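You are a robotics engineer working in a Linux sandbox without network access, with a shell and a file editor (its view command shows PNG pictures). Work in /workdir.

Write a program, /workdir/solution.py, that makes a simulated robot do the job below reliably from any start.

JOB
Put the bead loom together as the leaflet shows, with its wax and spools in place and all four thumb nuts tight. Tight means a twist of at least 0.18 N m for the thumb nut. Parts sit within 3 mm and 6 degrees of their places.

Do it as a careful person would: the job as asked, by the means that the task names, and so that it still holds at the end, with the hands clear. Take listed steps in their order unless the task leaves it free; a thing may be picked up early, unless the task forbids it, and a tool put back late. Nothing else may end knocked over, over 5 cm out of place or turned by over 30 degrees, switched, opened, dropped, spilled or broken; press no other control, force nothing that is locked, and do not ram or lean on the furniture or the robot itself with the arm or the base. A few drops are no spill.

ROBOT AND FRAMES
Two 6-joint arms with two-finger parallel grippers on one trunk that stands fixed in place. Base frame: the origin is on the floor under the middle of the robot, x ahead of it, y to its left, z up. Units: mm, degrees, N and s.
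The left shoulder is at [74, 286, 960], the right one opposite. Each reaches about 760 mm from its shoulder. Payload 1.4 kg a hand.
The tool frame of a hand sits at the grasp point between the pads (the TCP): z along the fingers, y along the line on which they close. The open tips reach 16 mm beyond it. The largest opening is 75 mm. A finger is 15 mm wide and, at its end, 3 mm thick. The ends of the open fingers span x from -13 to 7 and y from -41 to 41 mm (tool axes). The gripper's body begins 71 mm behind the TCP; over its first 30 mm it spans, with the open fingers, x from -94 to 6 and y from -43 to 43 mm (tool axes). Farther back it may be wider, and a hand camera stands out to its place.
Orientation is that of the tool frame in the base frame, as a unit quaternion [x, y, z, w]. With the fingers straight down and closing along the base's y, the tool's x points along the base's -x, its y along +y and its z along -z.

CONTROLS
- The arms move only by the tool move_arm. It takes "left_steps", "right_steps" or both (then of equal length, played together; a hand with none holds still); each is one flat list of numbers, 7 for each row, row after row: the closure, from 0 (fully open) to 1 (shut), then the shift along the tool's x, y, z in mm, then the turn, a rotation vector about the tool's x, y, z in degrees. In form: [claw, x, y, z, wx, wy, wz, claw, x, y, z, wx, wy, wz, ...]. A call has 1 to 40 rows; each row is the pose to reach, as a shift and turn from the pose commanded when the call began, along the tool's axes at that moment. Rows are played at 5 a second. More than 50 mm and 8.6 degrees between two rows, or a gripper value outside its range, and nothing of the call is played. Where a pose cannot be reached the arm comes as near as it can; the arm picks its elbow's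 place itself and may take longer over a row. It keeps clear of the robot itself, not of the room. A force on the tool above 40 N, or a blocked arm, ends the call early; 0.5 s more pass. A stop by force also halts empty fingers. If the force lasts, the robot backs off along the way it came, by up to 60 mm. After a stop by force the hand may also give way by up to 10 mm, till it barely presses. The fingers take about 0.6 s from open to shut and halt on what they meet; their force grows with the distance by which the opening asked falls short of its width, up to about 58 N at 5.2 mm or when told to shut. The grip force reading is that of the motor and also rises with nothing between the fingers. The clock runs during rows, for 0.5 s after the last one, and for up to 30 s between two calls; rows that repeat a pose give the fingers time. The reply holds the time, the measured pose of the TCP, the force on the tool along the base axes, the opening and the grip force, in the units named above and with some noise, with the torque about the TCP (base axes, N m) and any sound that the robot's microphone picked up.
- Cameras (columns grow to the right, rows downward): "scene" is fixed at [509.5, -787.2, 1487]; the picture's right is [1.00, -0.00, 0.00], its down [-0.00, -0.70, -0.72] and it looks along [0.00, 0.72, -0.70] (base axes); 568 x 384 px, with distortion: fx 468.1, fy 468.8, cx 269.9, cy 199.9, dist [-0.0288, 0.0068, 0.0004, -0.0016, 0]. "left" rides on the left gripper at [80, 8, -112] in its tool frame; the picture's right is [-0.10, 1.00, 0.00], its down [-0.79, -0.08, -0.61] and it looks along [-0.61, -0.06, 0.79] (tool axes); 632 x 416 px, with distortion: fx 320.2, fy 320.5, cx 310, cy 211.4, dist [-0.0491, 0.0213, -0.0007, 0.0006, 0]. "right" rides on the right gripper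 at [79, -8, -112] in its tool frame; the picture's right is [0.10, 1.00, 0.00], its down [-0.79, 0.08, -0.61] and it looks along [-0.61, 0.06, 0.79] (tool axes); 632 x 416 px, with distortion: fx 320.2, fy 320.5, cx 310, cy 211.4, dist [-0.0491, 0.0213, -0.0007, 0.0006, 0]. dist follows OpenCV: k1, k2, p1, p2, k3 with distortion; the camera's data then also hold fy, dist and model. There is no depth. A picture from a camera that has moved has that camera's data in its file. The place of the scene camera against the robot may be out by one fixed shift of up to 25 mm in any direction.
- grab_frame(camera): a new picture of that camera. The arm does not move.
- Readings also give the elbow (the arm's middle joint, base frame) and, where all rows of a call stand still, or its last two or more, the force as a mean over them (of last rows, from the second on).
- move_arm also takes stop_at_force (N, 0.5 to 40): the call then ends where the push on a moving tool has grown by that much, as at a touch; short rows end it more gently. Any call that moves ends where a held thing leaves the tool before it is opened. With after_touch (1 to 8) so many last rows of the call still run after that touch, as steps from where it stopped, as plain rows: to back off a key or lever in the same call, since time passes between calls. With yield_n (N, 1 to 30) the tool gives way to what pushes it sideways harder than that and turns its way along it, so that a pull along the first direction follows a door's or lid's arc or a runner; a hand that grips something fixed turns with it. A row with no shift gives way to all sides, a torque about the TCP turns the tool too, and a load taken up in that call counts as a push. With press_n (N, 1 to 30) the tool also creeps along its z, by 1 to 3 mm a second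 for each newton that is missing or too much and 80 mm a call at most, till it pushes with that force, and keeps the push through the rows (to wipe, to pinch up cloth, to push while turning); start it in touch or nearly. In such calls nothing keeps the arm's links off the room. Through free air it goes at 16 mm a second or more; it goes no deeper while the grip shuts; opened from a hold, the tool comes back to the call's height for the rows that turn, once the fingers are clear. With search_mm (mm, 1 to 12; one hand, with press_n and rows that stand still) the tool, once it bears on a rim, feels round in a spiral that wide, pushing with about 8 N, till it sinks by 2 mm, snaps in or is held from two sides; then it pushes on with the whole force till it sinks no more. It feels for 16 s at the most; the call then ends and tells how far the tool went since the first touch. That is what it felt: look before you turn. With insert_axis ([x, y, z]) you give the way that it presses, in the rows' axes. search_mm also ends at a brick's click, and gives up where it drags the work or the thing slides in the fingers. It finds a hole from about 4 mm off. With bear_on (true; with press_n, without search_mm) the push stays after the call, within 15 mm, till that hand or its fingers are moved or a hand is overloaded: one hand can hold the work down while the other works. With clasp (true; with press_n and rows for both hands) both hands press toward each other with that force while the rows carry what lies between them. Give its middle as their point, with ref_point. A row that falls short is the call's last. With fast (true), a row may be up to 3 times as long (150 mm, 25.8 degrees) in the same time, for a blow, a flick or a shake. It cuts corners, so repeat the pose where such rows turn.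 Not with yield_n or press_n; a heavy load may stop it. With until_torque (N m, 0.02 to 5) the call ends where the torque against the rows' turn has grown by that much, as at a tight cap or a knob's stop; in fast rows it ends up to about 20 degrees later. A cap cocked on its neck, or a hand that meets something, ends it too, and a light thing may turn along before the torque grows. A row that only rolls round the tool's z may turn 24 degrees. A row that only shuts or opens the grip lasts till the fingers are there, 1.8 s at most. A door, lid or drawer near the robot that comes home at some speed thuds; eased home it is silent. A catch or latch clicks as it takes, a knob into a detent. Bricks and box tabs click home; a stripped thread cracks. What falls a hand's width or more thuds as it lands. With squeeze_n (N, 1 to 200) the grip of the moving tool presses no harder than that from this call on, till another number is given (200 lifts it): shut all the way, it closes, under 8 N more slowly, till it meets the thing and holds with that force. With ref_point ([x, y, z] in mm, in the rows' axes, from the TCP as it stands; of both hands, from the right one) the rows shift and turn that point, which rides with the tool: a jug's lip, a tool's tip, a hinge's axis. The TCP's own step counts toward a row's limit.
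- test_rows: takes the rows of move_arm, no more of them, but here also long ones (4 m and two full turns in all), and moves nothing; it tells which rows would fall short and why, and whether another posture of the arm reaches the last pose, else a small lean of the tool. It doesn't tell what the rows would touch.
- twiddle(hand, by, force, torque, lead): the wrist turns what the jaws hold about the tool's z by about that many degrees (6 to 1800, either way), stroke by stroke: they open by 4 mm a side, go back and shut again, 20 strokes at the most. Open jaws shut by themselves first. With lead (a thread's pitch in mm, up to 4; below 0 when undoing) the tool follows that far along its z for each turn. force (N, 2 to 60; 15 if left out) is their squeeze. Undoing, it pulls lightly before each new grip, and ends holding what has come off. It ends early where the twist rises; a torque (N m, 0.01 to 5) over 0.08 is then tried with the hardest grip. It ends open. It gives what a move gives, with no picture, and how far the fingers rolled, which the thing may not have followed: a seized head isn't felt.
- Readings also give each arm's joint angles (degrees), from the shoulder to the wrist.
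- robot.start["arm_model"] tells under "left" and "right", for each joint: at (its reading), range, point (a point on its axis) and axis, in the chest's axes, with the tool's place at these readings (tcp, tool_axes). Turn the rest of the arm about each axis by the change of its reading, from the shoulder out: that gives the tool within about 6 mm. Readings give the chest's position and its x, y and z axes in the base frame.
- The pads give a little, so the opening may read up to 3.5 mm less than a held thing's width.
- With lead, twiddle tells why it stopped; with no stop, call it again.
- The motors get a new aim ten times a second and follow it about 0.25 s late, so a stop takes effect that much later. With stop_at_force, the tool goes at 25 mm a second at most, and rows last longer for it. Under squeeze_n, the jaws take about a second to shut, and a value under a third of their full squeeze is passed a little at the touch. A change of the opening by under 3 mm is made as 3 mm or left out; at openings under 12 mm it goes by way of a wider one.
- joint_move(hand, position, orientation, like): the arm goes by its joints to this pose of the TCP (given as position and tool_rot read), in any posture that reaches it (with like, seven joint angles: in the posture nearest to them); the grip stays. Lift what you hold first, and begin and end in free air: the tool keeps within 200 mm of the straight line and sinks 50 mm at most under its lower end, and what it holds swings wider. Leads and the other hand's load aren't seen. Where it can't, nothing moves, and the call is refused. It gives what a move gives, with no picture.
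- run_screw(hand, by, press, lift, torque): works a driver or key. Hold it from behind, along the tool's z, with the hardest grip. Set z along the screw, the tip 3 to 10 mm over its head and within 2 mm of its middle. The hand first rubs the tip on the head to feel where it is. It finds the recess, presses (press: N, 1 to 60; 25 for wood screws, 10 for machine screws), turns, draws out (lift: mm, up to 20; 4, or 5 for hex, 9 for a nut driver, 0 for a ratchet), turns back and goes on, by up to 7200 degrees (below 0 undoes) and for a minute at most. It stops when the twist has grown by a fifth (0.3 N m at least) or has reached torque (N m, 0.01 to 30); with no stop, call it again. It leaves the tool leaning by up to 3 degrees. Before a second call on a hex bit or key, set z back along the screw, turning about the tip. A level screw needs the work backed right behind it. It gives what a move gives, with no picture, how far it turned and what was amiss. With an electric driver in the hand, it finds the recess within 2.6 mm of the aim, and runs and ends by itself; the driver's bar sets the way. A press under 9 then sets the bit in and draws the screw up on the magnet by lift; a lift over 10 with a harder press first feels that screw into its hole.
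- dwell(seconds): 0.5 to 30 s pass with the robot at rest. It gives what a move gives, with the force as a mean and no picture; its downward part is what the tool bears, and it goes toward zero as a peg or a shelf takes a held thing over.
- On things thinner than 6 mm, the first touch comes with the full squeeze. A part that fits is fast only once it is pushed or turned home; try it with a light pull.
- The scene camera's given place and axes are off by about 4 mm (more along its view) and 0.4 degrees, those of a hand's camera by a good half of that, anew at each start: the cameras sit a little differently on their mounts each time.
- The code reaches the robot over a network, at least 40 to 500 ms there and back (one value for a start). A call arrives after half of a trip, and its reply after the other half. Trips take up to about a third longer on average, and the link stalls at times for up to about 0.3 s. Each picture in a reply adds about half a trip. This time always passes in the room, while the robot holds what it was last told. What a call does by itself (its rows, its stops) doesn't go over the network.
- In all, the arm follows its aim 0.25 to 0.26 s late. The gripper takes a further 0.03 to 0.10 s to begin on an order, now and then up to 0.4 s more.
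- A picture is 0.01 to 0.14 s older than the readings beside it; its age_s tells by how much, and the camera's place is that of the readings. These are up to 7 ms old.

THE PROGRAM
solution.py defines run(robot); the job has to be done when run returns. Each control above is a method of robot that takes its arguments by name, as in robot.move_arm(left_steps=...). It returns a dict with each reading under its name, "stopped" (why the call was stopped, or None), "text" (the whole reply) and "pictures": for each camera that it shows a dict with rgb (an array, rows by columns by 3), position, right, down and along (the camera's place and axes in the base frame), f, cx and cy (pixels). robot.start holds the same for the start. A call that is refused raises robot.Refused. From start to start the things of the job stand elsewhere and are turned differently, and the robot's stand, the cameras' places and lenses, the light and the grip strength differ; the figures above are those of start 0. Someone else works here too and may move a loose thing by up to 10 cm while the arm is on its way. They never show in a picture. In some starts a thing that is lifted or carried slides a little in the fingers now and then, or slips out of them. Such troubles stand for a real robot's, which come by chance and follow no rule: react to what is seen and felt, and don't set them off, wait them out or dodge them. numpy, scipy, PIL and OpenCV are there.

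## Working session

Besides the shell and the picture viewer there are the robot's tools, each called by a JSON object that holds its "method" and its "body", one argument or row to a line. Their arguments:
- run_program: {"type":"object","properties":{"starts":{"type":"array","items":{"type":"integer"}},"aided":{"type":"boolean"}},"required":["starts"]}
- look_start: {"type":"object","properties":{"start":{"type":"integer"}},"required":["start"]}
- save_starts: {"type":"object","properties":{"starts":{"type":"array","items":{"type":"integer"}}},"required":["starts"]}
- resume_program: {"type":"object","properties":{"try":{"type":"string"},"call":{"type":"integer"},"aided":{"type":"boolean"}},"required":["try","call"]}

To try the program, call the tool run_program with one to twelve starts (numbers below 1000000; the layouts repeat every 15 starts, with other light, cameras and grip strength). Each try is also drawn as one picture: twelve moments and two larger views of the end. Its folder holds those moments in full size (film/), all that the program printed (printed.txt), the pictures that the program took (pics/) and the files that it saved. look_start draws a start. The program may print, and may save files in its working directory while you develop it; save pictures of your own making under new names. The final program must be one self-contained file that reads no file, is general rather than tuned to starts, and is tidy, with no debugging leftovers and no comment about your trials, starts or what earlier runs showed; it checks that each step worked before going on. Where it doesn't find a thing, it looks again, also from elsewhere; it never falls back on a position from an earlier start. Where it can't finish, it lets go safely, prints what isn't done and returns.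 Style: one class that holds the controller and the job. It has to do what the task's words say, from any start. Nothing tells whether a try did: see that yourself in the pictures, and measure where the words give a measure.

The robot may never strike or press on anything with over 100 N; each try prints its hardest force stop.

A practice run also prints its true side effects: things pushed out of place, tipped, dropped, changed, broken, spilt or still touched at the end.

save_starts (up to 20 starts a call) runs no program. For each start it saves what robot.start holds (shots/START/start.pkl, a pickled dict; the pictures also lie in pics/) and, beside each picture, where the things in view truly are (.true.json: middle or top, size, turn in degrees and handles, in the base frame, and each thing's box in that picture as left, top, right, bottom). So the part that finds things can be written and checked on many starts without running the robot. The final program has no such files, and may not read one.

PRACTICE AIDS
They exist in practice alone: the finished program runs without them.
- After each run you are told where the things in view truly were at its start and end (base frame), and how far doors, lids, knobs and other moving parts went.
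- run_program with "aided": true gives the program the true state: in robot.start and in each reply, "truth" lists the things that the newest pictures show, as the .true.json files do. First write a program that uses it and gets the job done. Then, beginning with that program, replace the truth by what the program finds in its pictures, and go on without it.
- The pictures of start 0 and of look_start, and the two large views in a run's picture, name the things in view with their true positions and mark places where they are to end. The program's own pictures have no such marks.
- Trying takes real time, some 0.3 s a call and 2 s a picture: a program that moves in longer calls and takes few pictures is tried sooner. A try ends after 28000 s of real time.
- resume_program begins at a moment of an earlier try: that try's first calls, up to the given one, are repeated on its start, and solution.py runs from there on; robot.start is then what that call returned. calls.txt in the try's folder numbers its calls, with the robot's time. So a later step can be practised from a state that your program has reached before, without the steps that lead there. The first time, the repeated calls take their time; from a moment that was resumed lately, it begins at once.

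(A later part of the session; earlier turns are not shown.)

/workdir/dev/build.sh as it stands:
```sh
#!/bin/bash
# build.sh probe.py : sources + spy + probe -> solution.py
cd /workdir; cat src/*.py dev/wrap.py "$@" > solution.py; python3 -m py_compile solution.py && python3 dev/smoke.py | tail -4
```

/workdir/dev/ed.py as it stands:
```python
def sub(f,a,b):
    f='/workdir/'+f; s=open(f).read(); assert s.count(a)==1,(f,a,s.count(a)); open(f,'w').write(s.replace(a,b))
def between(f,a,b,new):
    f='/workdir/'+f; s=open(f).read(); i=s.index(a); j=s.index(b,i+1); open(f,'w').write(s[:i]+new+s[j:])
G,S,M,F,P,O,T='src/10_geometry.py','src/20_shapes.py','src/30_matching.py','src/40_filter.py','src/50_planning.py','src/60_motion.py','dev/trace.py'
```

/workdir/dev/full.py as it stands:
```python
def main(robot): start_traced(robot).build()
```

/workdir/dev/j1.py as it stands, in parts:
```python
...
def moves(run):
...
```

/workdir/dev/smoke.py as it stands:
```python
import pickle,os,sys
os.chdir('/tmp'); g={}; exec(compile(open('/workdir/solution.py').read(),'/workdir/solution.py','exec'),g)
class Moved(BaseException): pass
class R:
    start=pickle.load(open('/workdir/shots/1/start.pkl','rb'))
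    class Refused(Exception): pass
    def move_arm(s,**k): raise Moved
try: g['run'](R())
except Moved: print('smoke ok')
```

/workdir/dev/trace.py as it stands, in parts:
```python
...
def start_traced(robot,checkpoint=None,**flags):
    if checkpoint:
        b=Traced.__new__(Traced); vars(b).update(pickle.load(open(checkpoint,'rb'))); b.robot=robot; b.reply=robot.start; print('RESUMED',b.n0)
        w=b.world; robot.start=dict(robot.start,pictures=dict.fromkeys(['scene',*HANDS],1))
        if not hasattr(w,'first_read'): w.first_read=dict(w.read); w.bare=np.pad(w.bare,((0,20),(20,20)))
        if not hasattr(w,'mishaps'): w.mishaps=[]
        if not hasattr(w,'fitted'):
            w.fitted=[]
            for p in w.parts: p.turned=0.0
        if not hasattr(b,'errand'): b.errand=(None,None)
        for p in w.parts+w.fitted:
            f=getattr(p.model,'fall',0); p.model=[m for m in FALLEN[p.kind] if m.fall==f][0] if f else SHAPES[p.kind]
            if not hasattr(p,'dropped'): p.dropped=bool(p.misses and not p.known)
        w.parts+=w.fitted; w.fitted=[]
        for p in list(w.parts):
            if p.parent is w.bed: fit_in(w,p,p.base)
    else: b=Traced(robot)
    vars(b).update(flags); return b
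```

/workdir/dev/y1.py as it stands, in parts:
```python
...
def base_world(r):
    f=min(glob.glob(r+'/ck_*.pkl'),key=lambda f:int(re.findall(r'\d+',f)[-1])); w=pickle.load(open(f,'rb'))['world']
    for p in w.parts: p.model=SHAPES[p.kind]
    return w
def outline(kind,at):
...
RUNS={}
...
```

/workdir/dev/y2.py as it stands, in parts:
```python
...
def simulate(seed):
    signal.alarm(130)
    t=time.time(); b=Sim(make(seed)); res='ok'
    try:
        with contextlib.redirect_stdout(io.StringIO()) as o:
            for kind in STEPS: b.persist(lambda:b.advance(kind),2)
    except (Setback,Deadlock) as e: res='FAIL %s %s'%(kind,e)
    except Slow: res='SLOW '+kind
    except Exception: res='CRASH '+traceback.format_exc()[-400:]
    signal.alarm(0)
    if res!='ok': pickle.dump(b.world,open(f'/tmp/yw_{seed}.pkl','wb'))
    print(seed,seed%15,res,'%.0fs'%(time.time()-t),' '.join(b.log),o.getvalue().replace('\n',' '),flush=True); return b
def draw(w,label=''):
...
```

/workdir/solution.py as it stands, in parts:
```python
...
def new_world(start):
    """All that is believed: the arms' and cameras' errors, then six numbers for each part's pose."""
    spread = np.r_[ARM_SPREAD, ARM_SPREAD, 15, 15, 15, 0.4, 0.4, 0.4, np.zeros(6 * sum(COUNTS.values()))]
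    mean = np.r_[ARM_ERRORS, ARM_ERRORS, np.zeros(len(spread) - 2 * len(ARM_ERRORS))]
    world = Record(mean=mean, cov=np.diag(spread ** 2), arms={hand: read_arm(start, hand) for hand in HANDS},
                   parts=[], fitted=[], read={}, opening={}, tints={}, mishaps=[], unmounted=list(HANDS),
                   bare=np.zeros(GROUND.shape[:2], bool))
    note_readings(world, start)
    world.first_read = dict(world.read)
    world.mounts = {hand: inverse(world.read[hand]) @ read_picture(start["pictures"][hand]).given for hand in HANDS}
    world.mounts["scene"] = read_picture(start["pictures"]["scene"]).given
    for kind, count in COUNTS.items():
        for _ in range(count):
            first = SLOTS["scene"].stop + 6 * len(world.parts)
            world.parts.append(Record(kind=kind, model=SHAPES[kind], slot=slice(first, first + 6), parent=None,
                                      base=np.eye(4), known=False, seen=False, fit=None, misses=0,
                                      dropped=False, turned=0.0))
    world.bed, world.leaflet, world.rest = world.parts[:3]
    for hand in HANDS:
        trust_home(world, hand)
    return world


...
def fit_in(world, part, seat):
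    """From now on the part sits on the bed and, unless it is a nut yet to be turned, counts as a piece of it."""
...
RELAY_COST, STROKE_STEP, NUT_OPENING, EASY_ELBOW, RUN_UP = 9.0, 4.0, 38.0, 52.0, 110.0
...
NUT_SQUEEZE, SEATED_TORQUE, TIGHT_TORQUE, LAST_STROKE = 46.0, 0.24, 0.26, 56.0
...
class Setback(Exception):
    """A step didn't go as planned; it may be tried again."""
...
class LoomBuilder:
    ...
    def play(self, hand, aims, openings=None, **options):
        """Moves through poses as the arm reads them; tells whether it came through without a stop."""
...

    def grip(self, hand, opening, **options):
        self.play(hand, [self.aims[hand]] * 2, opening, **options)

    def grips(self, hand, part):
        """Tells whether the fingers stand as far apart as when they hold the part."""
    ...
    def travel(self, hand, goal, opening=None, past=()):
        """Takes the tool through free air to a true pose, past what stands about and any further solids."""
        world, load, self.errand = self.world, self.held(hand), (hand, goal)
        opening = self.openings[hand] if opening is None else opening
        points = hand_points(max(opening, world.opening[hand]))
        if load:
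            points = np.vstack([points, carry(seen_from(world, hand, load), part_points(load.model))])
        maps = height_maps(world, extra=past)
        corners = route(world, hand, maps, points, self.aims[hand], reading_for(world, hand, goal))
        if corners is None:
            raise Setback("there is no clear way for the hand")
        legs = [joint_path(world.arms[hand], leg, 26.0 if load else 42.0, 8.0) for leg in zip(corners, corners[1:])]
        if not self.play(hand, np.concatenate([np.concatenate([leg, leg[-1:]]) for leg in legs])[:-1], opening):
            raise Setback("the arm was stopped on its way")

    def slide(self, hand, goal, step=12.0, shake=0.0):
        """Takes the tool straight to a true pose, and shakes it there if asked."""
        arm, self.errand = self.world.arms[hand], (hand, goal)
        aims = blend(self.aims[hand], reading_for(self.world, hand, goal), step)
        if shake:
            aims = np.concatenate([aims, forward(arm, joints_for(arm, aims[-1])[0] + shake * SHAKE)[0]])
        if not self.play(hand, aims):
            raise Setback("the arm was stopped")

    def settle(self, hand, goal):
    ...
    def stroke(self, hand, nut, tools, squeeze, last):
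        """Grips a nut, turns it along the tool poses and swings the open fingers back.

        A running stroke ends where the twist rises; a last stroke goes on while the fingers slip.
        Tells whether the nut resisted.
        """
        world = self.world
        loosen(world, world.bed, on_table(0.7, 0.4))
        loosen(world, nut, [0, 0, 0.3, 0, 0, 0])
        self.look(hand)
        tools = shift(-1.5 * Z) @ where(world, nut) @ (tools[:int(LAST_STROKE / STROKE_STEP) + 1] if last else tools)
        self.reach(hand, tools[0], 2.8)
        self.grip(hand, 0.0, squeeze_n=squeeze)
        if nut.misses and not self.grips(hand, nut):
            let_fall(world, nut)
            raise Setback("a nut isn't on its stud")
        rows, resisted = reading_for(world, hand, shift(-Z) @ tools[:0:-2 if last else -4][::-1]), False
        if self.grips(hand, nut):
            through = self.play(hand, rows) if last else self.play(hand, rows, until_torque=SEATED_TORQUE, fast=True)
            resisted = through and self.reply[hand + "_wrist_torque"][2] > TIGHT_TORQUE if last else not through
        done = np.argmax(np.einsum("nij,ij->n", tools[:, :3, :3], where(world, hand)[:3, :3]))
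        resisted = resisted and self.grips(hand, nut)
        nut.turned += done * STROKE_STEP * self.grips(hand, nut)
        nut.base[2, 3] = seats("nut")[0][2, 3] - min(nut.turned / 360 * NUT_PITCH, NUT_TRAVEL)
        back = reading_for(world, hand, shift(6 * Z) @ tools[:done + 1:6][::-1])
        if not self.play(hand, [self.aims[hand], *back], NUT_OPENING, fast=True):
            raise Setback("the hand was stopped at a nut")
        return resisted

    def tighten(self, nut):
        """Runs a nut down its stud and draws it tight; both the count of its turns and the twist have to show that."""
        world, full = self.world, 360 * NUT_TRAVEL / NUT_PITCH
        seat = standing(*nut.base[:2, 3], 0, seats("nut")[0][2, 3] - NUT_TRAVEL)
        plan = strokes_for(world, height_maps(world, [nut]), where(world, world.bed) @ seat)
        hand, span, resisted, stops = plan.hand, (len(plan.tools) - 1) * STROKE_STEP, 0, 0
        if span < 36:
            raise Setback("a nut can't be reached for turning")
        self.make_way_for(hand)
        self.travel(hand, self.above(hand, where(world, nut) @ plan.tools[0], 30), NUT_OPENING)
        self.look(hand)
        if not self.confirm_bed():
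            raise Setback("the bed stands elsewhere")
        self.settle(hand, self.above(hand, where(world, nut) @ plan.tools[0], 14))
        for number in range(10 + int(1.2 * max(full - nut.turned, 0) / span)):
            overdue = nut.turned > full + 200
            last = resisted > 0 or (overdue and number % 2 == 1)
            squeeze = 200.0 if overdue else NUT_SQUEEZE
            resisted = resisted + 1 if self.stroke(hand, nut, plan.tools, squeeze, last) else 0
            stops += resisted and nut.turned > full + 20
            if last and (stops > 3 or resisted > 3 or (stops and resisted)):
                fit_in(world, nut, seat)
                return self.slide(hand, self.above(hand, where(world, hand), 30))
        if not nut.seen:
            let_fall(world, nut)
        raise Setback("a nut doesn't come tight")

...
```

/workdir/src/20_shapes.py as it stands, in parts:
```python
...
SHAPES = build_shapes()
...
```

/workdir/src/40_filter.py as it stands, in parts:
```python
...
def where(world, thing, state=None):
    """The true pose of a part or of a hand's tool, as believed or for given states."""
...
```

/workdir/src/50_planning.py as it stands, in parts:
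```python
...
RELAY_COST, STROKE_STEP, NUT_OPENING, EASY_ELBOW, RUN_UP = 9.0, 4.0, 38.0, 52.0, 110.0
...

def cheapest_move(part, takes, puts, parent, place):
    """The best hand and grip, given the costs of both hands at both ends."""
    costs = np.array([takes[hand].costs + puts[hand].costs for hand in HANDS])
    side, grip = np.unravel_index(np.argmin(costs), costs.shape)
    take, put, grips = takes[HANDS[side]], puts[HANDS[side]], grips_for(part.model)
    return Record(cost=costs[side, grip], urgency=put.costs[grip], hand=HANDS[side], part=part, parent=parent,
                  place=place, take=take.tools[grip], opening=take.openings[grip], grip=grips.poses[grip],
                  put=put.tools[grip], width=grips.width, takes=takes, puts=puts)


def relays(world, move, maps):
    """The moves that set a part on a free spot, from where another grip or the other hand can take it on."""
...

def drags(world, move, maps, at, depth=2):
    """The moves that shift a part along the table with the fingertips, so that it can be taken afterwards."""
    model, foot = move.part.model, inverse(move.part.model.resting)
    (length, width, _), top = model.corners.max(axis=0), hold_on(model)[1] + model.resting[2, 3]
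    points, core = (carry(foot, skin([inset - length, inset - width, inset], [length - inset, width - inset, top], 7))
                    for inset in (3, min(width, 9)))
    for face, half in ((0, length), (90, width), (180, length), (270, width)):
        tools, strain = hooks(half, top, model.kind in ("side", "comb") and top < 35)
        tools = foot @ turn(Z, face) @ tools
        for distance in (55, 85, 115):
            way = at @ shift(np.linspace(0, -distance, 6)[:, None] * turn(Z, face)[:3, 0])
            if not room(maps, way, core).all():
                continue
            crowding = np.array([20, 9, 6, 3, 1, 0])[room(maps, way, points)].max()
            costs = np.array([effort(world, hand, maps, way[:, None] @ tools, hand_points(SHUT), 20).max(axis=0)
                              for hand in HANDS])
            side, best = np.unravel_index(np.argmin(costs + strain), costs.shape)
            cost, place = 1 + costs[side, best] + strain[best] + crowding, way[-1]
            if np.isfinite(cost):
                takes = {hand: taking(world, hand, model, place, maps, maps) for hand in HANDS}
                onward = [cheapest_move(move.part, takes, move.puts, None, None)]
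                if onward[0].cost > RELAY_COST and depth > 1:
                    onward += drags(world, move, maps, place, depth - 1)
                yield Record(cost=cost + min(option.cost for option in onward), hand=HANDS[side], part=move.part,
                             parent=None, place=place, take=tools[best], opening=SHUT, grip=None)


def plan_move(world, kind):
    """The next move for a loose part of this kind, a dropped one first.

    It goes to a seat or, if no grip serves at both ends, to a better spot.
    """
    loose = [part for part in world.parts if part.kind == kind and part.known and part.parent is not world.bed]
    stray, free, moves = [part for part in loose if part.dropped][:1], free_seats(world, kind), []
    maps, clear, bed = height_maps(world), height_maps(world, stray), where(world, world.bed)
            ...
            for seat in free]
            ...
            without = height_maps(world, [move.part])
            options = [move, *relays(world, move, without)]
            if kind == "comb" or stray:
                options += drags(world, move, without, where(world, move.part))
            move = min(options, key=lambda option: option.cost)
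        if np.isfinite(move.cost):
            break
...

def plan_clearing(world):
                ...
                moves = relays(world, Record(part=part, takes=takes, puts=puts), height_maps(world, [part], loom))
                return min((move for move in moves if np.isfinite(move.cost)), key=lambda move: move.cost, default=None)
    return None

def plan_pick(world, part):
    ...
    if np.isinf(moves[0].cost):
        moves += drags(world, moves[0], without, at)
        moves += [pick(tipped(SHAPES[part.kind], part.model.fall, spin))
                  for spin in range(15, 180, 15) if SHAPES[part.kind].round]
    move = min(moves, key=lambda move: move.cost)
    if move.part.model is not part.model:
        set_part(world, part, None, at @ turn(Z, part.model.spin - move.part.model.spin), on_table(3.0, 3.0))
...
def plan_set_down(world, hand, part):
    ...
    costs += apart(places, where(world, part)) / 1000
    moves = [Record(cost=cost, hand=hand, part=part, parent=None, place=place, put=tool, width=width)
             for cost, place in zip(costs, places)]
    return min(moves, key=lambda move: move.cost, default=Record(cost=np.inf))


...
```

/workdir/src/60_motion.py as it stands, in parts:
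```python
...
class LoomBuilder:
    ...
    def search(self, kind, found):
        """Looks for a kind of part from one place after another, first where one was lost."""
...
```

```bash
cd /workdir/dev; sleep 560; cat /tmp/y_c.txt /tmp/y_d.txt | wc -l; cat /tmp/y_c.txt /tmp/y_d.txt | sort -n | awk '$1>1023' | grep -E "FAIL|SLOW|CRASH|Setback|LIMIT|span|:(1[3-9]|[2-9][0-9])" | cut -c1-230
```

```text
91
1030 10 FAIL nut a nut can't be reached 51s roller[199, 292]:17R nut[708, -18]:11R nut[203, 61]:inf take [inf, inf] put [0.5, 0.6] nut[203, 61]:inf take [inf, inf] put [0.5, 0.6] nut[203, 61]:inf take [inf, inf] put [0.5, 0.6] Set
1039 4 ok 26s nut[681, -138]:8R nut[750, -149]:13 
1045 10 FAIL roller a roller can't be reached 73s roller[179, 231]:inf take [inf, inf] put [0.5, 0.2] roller[179, 231]:inf take [inf, inf] put [0.5, 0.2] roller[179, 231]:inf take [inf, inf] put [0.5, 0.2] Setback: a roller can't 
1068 3 ok 70s side[701, -39]:9 comb[717, -295]:9D comb[711, -410]:7D span80/l44 
1079 14 FAIL side a side can't be reached 19s side[723, 387]:inf take [inf, inf] put [0.3, inf] side[723, 387]:inf take [inf, inf] put [0.3, inf] side[723, 387]:inf take [inf, inf] put [0.3, inf] Setback: a side can't be reached. 
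1083 3 FAIL side a side can't be reached 18s side[722, -107]:inf take [inf, inf] put [0.3, inf] side[722, -107]:inf take [inf, inf] put [0.3, inf] side[722, -107]:inf take [inf, inf] put [0.3, inf] Setback: a side can't be reached
```

```bash
cd /workdir/dev; python3 - <<'E' 2>&1 | tail -12 | cut -c1-300
from y2 import *
ims=[]
for s in (1003,1030,1045,1079,1083):
    w=pickle.load(open(f'/tmp/yw_{s}.pkl','rb')); ims.append(draw(w,s))
ims.append(draw(base_world(RUNS[10][0]),'real 10'))
cv2.imwrite('/workdir/v/a.png',np.vstack([np.hstack(ims[i:i+2]) for i in (0,2,4)])); print('drawn')
E
```

```text
drawn
```

View /workdir/v/a.png

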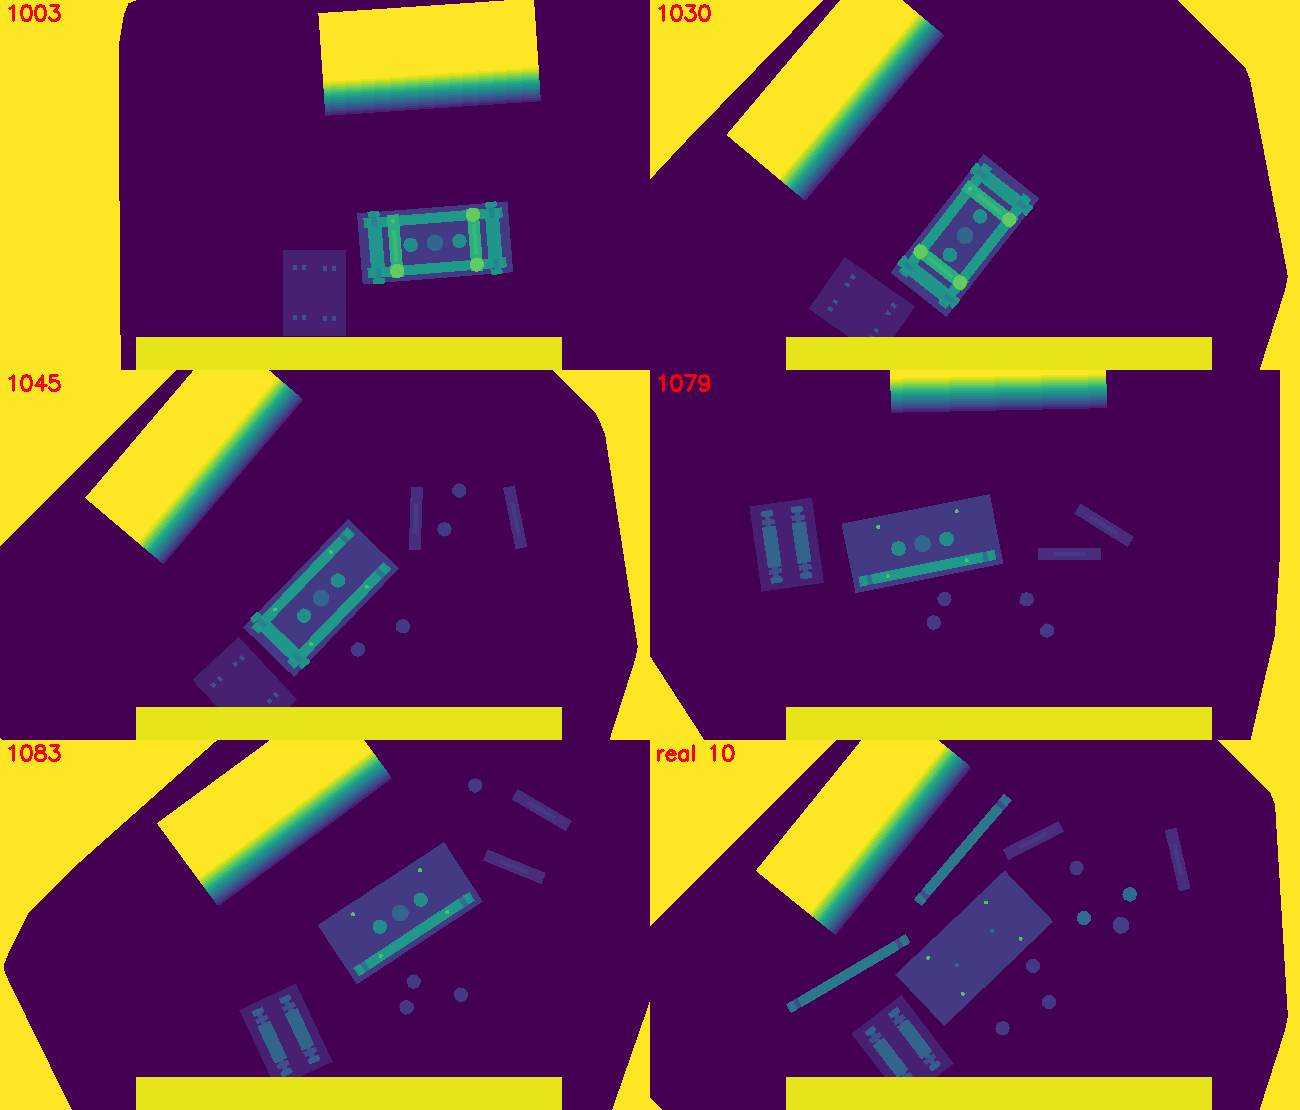

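```bash
cd /workdir/dev; python3 - <<'E'
from ed import *
sub(P,'''            options = [move, *relays(world, move, without)]
            if kind == "comb" or stray:
                options += drags(world, move, without, where(world, move.part))
            move = min(options, key=lambda option: option.cost)
''','''            options, at = [move, *relays(world, move, without)], where(world, move.part)
            if kind == "comb" or stray or (kind != "roller" and np.isinf(cheapest(options).cost)):
                options += drags(world, move, without, at, 1)
                if cheapest(options).cost > RELAY_COST:
                    options += drags(world, move, without, at, 2)
            move = cheapest(options)
''')
sub(P,'''def cheapest_move(part''','''def cheapest(moves):
    return min(moves, key=lambda move: move.cost, default=Record(cost=np.inf))


def cheapest_move(part''')
sub(P,'def drags(world, move, maps, at, depth=2):\n    """The moves that shift a part along the table with the fingertips, so that it can be taken afterwards."""','def drags(world, move, maps, at, depth):\n    """The moves that shift a part along the table with the fingertips, so that it can be taken after so many."""')
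sub(P,'drags(world, moves[0], without, at)','drags(world, moves[0], without, at, 2)')
sub(P,'cost + min(option.cost for option in onward)','cost + cheapest(onward).cost')
sub(P,'''                return min((move for move in moves if np.isfinite(move.cost)), key=lambda move: move.cost, default=None)
''','''                move = cheapest(moves)
                return move if np.isfinite(move.cost) else None
''')
sub(P,'    move = min(moves, key=lambda move: move.cost)\n','    move = cheapest(moves)\n')
sub(P,'''    moves = [Record(cost=cost, hand=hand, part=part, parent=None, place=place, put=tool, width=width)
             for cost, place in zip(costs, places)]
    return min(moves, key=lambda move: move.cost, default=Record(cost=np.inf))
''','''    return cheapest(Record(cost=cost, hand=hand, part=part, parent=None, place=place, put=tool, width=width)
                    for cost, place in zip(costs, places))
''')
E
sed -i 's/signal.alarm(130)/signal.alarm(170)/' y2.py; (python3 y2.py 8 1003 1030 > /tmp/y_c.txt 2>&1 &); python3 y2.py 1079 1083 1005 > /tmp/y_d.txt 2>&1; while pgrep -f y2.py >/dev/null; do sleep 3; done; cat /tmp/y_c.txt /tmp/y_d.txt | cut -c1-250
```

```text
8 8 ok 30s comb[591, -224]:6R 
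1003 13 FAIL nut a nut can't be reached 33s nut[187, -217]:inf take [inf, inf] put [0.6, 0.5] nut[187, -217]:inf take [inf, inf] put [0.6, 0.5] nut[187, -217]:inf take [inf, inf] put [0.6, 0.5] Setback: a nut can't be reached. Setback: a nut can't be
1030 10 FAIL nut a nut can't be reached 59s roller[199, 292]:17R nut[708, -18]:11R nut[203, 61]:inf take [inf, inf] put [0.5, 0.6] nut[203, 61]:inf take [inf, inf] put [0.5, 0.6] nut[203, 61]:inf take [inf, inf] put [0.5, 0.6] Setback: a nut can't be
1079 14 ok 30s side[723, 387]:8D 
1083 3 FAIL side a side can't be reached 30s side[722, -107]:inf take [inf, inf] put [0.3, inf] side[722, -107]:inf take [inf, inf] put [0.3, inf] side[722, -107]:inf take [inf, inf] put [0.3, inf] Setback: a side can't be reached. Setback: a side ca
1005 0 ok 55s comb[725, -161]:9D comb[678, -190]:5D nut[766, -338]:12R 
```

```bash
cd /workdir; python3 - <<'E'
import glob,re,numpy as np
last=[];free=[];past=[];mx=[]
for f in sorted(glob.glob('runs/05[356]_*/trace.txt')):
    cur=[]
    for l in open(f):
        m=re.search(r'stroke \w+ rows \d+ (run|LAST) free (\w+) T \[(.*?)\]',l)
        if m: cur.append((m[1],m[2],float(m[3].split(',')[2])))
        m=re.search(r'PAST SEAT (\S+)',l)
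        if m:
            L=[t for k,fr,t in cur if k=='LAST']; F=[t for k,fr,t in cur if k=='run' and fr=='True']
            if L and F and m[1]!='None': last.append(L[-1]); mx.append(max(L)); free.append(np.median(F)); past.append(float(m[1]))
            cur=[]
q=[0,2,10,50,90,100]
print(len(last)); 
for n,a in (('last',last),('max',mx),('free',free),('net',np.array(mx)-free),('past',past)): print(n,np.percentile(a,q).round(2))
E
grep -h "move_arm" runs/05[356]_*/trace.txt | sed -E 's/^ *\[[0-9]+\] //; s/[0-9.]+/N/g' | cut -c1-90 | sort | uniq -c | sort -rn | head -8
```

```text
140
last [0.22 0.27 0.3  0.38 0.56 0.72]
max [0.22 0.27 0.3  0.38 0.56 0.72]
free [0.08 0.08 0.09 0.1  0.12 0.14]
net [0.13 0.15 0.2  0.28 0.44 0.61]
past [20.   21.78 25.   29.   35.1  48.  ]
    131 move_arm stopped in row N (left hand): the torque grew by the amount asked; the commanded 
    109 move_arm stopped in row N (right hand): the torque grew by the amount asked; the commanded
     41 move_arm stopped in row N (right hand): the held thing left the tool; the commanded pose i
     15 move_arm stopped in row N (left hand): the held thing left the tool; the commanded pose is
      3 move_arm None ["right hand out of reach, approached as far as the arm can: row N (row N: t
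      1 move_arm None ["left hand out of reach, approached as far as the arm can: row N (row N: th
```

```bash
cd /workdir; python3 - <<'E'
import glob,re,numpy as np
rows=[]
for f in sorted(glob.glob('runs/05[356]_*/trace.txt')):
    cur=[]
    for l in open(f):
        m=re.search(r'stroke (\w+) rows (\d+) (run|LAST) free (\w+) T \[(.*?)\] F \[(.*?)\] w (\S+) z \S+ (\S+) \(\[.*?\], (\S+),.*\], (\S+), \d+\)\]',l)
        if m: cur.append((m[3][0]+m[4][0],float(m[5].split(',')[2]),float(m[9]),float(m[10]),float(m[7]),int(m[2])))
        m=re.search(r'tightened \S+ \(\[.*?\], (\S+),.*PAST SEAT (\S+) bed \[\(\[.*?\], (\S+),',l)
        if m and m[2]!='None' and len(cur)>3:
            free=np.median([c[1] for c in cur if c[0]=='rT']); w=lambda a:(a+180)%360-180
            rows.append((float(m[2]),f[5:-10],free,w(cur[0][3]-float(m[3])),cur[2][5],[(c[0],c[1],int(w(cur[0][2]-c[2])),c[4]) for c in cur[-3:]]))
        if 'tightened' in l: cur=[]
rows.sort(key=lambda r:r[0])
for r in rows[:12]+rows[-5:]: print(*r)
a=np.array([[r[0]-r[3],r[5][-1][1]-r[2]] for r in rows])
for lo,hi in ((15,24),(24,27),(27,30),(30,33),(33,37),(37,50)):
    s=a[(a[:,0]>=lo)&(a[:,0]<hi)]; print(lo,hi,len(s),s.mean(0).round(2),np.percentile(s[:,1],[10,50,90]).round(2))
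E
```

```text
0.0 053_start75 nan 0.0 5 [('rF', -0.04, 0, 3.5), ('rF', 0.16, 0, 21.3), ('rF', 0.13, 0, 20.9)]
2.0 055_start84 nan 0.0 15 [('LT', 0.25, 1, 25.6), ('rF', -0.12, 1, 25.3), ('LT', 0.29, 2, 25.8)]
11.0 055_start87 nan 0.0 15 [('LT', 0.21, 8, 25.0), ('rF', -0.12, 10, 25.3), ('LT', 0.48, 11, 25.9)]
20.0 053_start68 0.12 0.0 9 [('rT', 0.22, -148, 25.2), ('rF', -0.01, -127, 25.5), ('LT', 0.42, -124, 25.5)]
21.0 056_start97 0.1 0.0 15 [('rT', 0.1, 54, 25.8), ('rF', -0.13, 141, 25.3), ('LT', 0.41, 149, 25.3)]
21.0 056_start98 0.10500000000000001 0.0 10 [('rT', 0.1, 134, 25.9), ('rF', -0.11, -136, 25.2), ('LT', 0.37, -126, 25.2)]
22.0 056_start118 0.11 0.0 15 [('LT', 0.24, 143, 25.4), ('rF', -0.16, 134, 25.4), ('LT', 0.27, 142, 25.4)]
23.0 053_start68 0.09 0.0 15 [('rT', 0.0, 90, 25.5), ('rF', 0.02, 139, 25.5), ('LT', 0.38, 146, 25.5)]
23.0 053_start77 0.12 0.0 15 [('rT', 0.19, 119, 25.5), ('rF', -0.14, 142, 25.5), ('LT', 0.37, 144, 25.2)]
23.0 056_start118 0.09 0.0 16 [('rT', 0.31, 125, 25.4), ('rF', -0.12, 129, 25.4), ('LT', 0.37, 138, 25.7)]
23.0 056_start97 0.125 -1.0 14 [('rT', 0.43, 159, 25.3), ('rF', -0.14, 160, 25.3), ('LT', 0.41, 160, 26.0)]
24.0 053_start77 0.11 0.0 15 [('rT', 0.06, 87, 26.0), ('rF', -0.12, 137, 25.2), ('LT', 0.39, 148, 25.7)]
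42.0 056_start118 0.11 0.0 15 [('LT', 0.21, 147, 25.4), ('rF', -0.02, 147, 25.4), ('LT', 0.49, 163, 25.1)]
44.0 055_start84 0.09 0.0 15 [('rT', 0.08, 116, 25.3), ('rF', -0.13, 155, 25.3), ('LT', 0.31, 168, 25.1)]
44.0 055_start88 0.1 0.0 15 [('rF', -0.09, 148, 25.5), ('LT', 0.22, 149, 25.5), ('LT', 0.51, 165, 25.2)]
46.0 056_start94 0.11 0.0 15 [('LF', 0.03, 154, 0.0), ('rF', -0.17, 157, 25.3), ('LT', 0.6, 165, 25.5)]
48.0 055_start78 0.11 0.0 15 [('rF', -0.11, 159, 25.5), ('LT', 0.24, 160, 25.9), ('LT', 0.58, 177, 25.2)]
15 24 7 [21.86  0.26] [0.21 0.28 0.3 ]
24 27 30 [25.37  0.28] [0.2  0.28 0.37]
27 30 42 [28.07  0.28] [0.19 0.26 0.41]
30 33 33 [30.76  0.34] [0.21 0.32 0.46]
33 37 16 [34.5   0.31] [0.19 0.27 0.46]
37 50 12 [41.83  0.35] [0.2  0.34 0.49]
numpy/_core/fromnumeric.py:3860: RuntimeWarning: Mean of empty slice.
  return _methods._mean(a, axis=axis, dtype=dtype,
numpy/_core/_methods.py:144: RuntimeWarning: invalid value encountered in scalar divide
  ret = ret.dtype.type(ret / rcount)
```

```bash
cd /workdir/dev; python3 - <<'E'
from ed import *
sub(O,'''    def grip(self, hand, opening, **options):''','''    def sweep(self, hand, aims, openings=None, **options):
        """Moves through poses as the arm reads them, where any stop is a setback."""
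        if not self.play(hand, aims, openings, **options):
            raise Setback((self.reply["stopped"] or f"the {hand} hand fell short of its aim").split(";")[0])

    def grip(self, hand, opening, **options):''')
sub(O,'''        if not self.play(hand, np.concatenate([np.concatenate([leg, leg[-1:]]) for leg in legs])[:-1], opening):
            raise Setback("the arm was stopped on its way")
''','''        self.sweep(hand, np.concatenate([np.concatenate([leg, leg[-1:]]) for leg in legs])[:-1], opening)
''')
sub(O,'''        if not self.play(hand, aims):
            raise Setback("the arm was stopped")
''','''        self.sweep(hand, aims)
''')
sub(O,'''        if not self.play(hand, [self.aims[hand], *back], NUT_OPENING, fast=True):
            raise Setback("the hand was stopped at a nut")
''','''        self.sweep(hand, [self.aims[hand], *back], NUT_OPENING, fast=True)
''')
sub(O,'''        if self.grips(hand, nut):
            through = self.play(hand, rows) if last else self.play(hand, rows, until_torque=SEATED_TORQUE, fast=True)
            resisted = through and self.reply[hand + "_wrist_torque"][2] > TIGHT_TORQUE if last else not through
''','''        if self.grips(hand, nut) and not last:
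            resisted = not self.play(hand, rows, until_torque=SEATED_TORQUE, fast=True)
        elif self.grips(hand, nut) and self.play(hand, rows):
            torque = self.reply[hand + "_wrist_torque"][2]
            resisted, nut.torque = torque > TIGHT_TORQUE, max(nut.torque, torque)
''')
sub(O,'''                fit_in(world, nut, seat)
''','''                print(f"Thumb nut tight: {nut.turned / 360:.1f} turns, {nut.torque:.2f} N m at the wrist.")
                fit_in(world, nut, seat)
''')
sub(F,'dropped=False, turned=0.0))','dropped=False, turned=0.0, torque=0.0))')
sub(T,"            if not hasattr(p,'dropped')","            vars(p).setdefault('torque',0.0)\n            if not hasattr(p,'dropped')")
sub('dev/y1.py',"p.model=SHAPES[p.kind]\n","p.model=SHAPES[p.kind]; p.torque=0.0\n")
E
cd ..; cat src/*.py > solution.py; python3 dev/lint.py; python3 dev/smoke.py; cat src/20_shapes.py | sed -n 1,160p
```

```text
unused top ['run']
unused local build_shapes {'points'}
unused __init__
no docstring ['other_hand', 'unit', 'pose', 'shift', 'turn', 'inverse', 'standing', 'heading', 'wrap', 'box_corners', 'box_edges', 'unmasked', 'in_sight', 'own_colour', 'loosen', 'cells', 'part_points', 'free_seats', 'cheapest', 'run', '__init__', 'grip', 'held', 'park', 'make_way_for', 'glance', 'departure', 'build']
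long 0 of 2354
smoke ok


# --------------------------------------------------------------------------------------- shapes

def shape(colours, body, boxes=(), rods=(), lines=(), circles=(), lean=0.0):
    """A part's model: solid boxes (low, high) and rods (end, end, radius), and the edges to look for.

    The body (half length, half width, bottom, top) gives the points that have to show the part's
    colours, and round it pairs of points of which at least one must not. Resting is its pose on a level top.
    """
    def arrays(items):
        return [[np.array(value, float) for value in item] for item in items]

    def outline(grow, z):
        if model.round:
            return ring(z * Z, Z, length + grow, 14)[0]
        x, y = length + grow, width + grow
        points = [[u, sign * y, z] for sign in (-1, 1) for u in np.linspace(-x, x, 8)]
        points += [[sign * x, v, z] for sign in (-1, 1) for v in np.linspace(-y, y, 5)[1:-1]]
        return carry(turn(X, lean), points)

    length, width, bottom, top = body
    model = Record(colours=colours, body=body, round=length == width, lines=arrays(lines), circles=arrays(circles),
                   boxes=[(np.minimum(a, b), np.maximum(a, b)) for a, b in arrays(boxes)], rods=arrays(rods),
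                   resting=np.eye(4), fall=0, spin=0, lie=np.eye(4))
    margin = 2.0 + width / 25
    model.inside = np.vstack([outline(-margin, top - 1), outline(-margin, bottom + 1)[::2],
                              outline(-0.6 * width, top)[::2]])
    model.around = np.stack([outline(margin, bottom), outline(margin, top)])
    model.hulls = [box_corners(low, high) for low, high in model.boxes]
    model.hulls += [np.vstack([ring(end, unit(b - a), radius, 16)[0] for end in (a, b)]) for a, b, radius in model.rods]
    model.hulls = model.hulls or [outline(0, top)]
    model.corners = np.vstack(model.hulls)
    return model


def moved(model, at):
    """A model's edges and solids at another pose; its boxes come out right for quarter turns only."""
    return dict(lines=[carry(at, line) for line in model.lines],
                circles=[(carry(at, centre), at[:3, :3] @ axis, radius) for centre, axis, radius in model.circles],
                rods=[(*carry(at, [a, b]), radius) for a, b, radius in model.rods],
                boxes=[np.sort(carry(at, box), axis=0) for box in model.boxes],
                hulls=hulls_at(model, at))


def hulls_at(model, at):
    """The convex pieces of a model at this pose."""
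    return [carry(at, hull) for hull in model.hulls]


def joined(model, other, at):
    """A model with another fixed to it."""
    pieces = {name: getattr(model, name) + items for name, items in moved(other, at).items()}
    return changed(model, colours=model.colours + " " + other.colours, **pieces)


def grounded(at, points):
    """The pose, shifted so that the lowest of its points is at height zero."""
    return shift(-carry(at, points)[:, 2].min() * Z) @ at


def tipped(model, fall, spin=0):
    """The model of a part that has fallen over and spun by these angles; its lie is the upright model's pose in it."""
    toppled = turn(Z, spin) @ turn(Y if model.round else X, fall) @ shift(-np.mean(model.body[2:]) * Z)
    lie = grounded(toppled, model.corners)
    corners = carry(lie, model.corners)
    low, high = corners.min(axis=0), corners.max(axis=0)
    box = shape(model.colours, (*np.round((high - low)[:2] / 2, 1), 0, high[2]))
    return changed(model, **moved(model, lie), corners=corners, body=box.body, round=model.round and fall == 180,
                   inside=carry(lie, model.inside), around=box.around + (low + high) * [0.5, 0.5, 0],
                   fall=fall, spin=spin, lie=lie)


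def box_corners(low, high):
    return np.array([[x, y, z] for x in (low[0], high[0]) for y in (low[1], high[1]) for z in (low[2], high[2])], float)


def box_edges(low, high):
    corners = box_corners(low, high)
    return [(corners[i], corners[i + bit]) for i in range(8) for bit in (1, 2, 4) if not i & bit]


def skin(low, high, spacing):
    """Points on the faces of a box."""
    axes = [np.linspace(a, b, 2 + int((b - a) / spacing)) for a, b in zip(low, high)]
    grid = np.stack(np.meshgrid(*axes), axis=-1).reshape(-1, 3)
    return grid[(np.isclose(grid, low) | np.isclose(grid, high)).any(axis=1)]


def ring(centre, axis, radius, count):
    """Points round a circle, and its direction at each."""
    first = unit(np.cross(axis, X if abs(axis[0]) < 0.7 else Y))
    angles = np.arange(count)[:, None] * 2 * np.pi / count
    spokes = np.cos(angles) * first + np.sin(angles) * np.cross(axis, first)
    return centre + radius * spokes, np.cross(axis, spokes)


def build_shapes():
    """The models of all parts. Long parts lie along their x; all but the roller have z = 0 below."""
    both = (-1, 1)
    posts = [([i * STUD_X, j * STUD_Y], STUD_TOP - 0.8, 2.9) for i in both for j in both]
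    posts += [([i * PEG_X, 0], PEG_TOP - 0.6, 2.9) for i in both]
    slab = ([-150, -70, 0], [150, 70, BED_TOP - 1.5])
    bed = shape("brown", (150, 70, 0, BED_TOP), [slab],
                [([*at, BED_TOP], [*at, top], radius) for at, top, radius in posts], box_edges(*slab),
                [([*at, top], Z, radius) for at, top, radius in posts]
                + [((RING_TOP - 0.8) * Z, Z, radius) for radius in (17.1, 19.4)])

    inner, outer, top, half = NOTCH_X - 5.7, NOTCH_X + 5.7, SIDE_HEIGHT, 9.15
    profile = [(138, 0), (138, top - 6), (132, top), (outer + 2, top), (outer, top - 3), (outer, NOTCH_FLOOR),
               (inner, NOTCH_FLOOR), (inner, top - 3), (inner - 2, top)]
    profile += [(-x, z) for x, z in reversed(profile)]
    side = shape("pale", (138, half, 0, top),
                 [([-138, -half, 0], [138, half, NOTCH_FLOOR]), ([-inner, -half, 0], [inner, half, top - 3]),
                  ([2 - inner, -half, 0], [inner - 2, half, top])]
                 + [([i * near, -half, 0], [i * far, half, high]) for i in both
                    for near, far, high in ((outer, 138, top - 6), (outer + 2, 132, top))],
                 lines=[([x, j * half, z], [u, j * half, w]) for j in both
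                        for (x, z), (u, w) in zip(profile, profile[1:] + profile[:1])]
                 + [([x, -half, z], [x, half, z]) for x, z in profile],
                 circles=[([i * STUD_X, 0, top], Z, 3.8) for i in both])

    top = COMB_HEIGHT - 0.7
    bar = ([-62, -11, 0], [62, 11, top])
    comb = shape("brown", (62, 11, 0, top), [bar], [([-30, 0, top + 3], [30, 0, top + 3], 3.0)], box_edges(*bar),
                 [([i * STUD_Y, 0, top], Z, 3.6) for i in both])
    turned = ((-39.0, 39.0, 13.0), (39.0, 40.0, 12.0), (40.0, 62.0, 4.3), (62.0, 72.0, 9.3), (63.7, 70.3, 11.0))
    turned += tuple((-b, -a, radius) for a, b, radius in turned[1:])
    roller = shape("pale", (39.4, 11, -5, 5), rods=[(a * X, b * X, radius) for a, b, radius in turned],
                   circles=[(i * x * X, X, r) for i in both
                            for x, r in ((39, 13), (40, 12), (63.7, 11), (70.3, 11), (72, 9.3))])
    roller.resting = shift(13 * Z)
    board = ([-85, -62, 0], [85, 62, 6.4])
    rest = shape("pale", (85, 62, 0, 6.4),
                 [board] + [([i * 46, j * REST_AXLE_X + k * 6, 6], [i * 54, j * REST_AXLE_X + k * 12, 26])
                            for i in both for j in both for k in both], lines=box_edges(*board))
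    nut = shape("yellow white", (13, 13, 6.4, 16.3),
                rods=[(0 * Z, 7.4 * Z, 7.2), (7.4 * Z, 15.3 * Z, 13.4), (15.3 * Z, 16.2 * Z, 12.6)],
                circles=[(z * Z, Z, r) for z, r in ((0, 3.4), (0, 6.9), (7.4, 13.4),
                                                    (15.3, 13.5), (16.2, 12.6), (16.2, 3.1))])
    wax = shape("yellow", (16, 16, 0, 19), rods=[(0 * Z, 18.5 * Z, 15.8)],
                circles=[(0 * Z, Z, 15.8), (18.5 * Z, Z, 15.8), (19.6 * Z, Z, 14.5)])
    spool = shape("red pale", (13.5, 13.5, 0, 39.3),
                  rods=[(0 * Z, 3 * Z, 13.5), (3 * Z, 36.3 * Z, 13.0), (36.3 * Z, 39.3 * Z, 13.5)],
                  circles=[(z * Z, Z, r) for z, r in ((0, 13.5), (3, 13), (36.3, 13.5), (39.3, 13.5), (39.3, 3.4))])
    sheet = carry(shift(6 * Z) @ turn(X, LEAFLET_SLOPE), [[-210, 0, 0], [210, 0, 0], [210, 297, 0], [-210, 297, 0]])
    leaflet = shape("print", (210, 148.5, 0, 0), lines=zip(sheet, np.roll(sheet, 1, axis=0)), lean=LEAFLET_SLOPE)
    for points in (leaflet.inside, leaflet.around, leaflet.corners, *leaflet.hulls):
        points += sheet.mean(axis=0)
    shapes = dict(bed=bed, leaflet=leaflet, rest=rest, side=side, comb=comb,
                  roller=roller, spool=spool, wax=wax, nut=nut)
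    return {kind: changed(model, kind=kind) for kind, model in shapes.items()}


def finger_shape(opening):
    """The outline of the fingers as the hand's own camera sees it."""
    outline = np.array([[6, 20.95, -42], [6, 11.46, -20], [3.92, 8.26, -4], [5.88, 3.32, 16], [5.88, 0.4, 16],
                        [-6.02, 0.4, 16], [-24.13, 0.88, -4], [-38.63, 2.01, -20]]) + opening / 2 * Y
    both = [outline * [1, sign, 1] for sign in (-1, 1)]
    return Record(colours="", lines=[edge for line in both for edge in zip(line, line[1:])],
```

```bash
cd /workdir; dev/build.sh dev/trace.py dev/full.py
```

```text
real time 6 cpu 8
smoke ok
```

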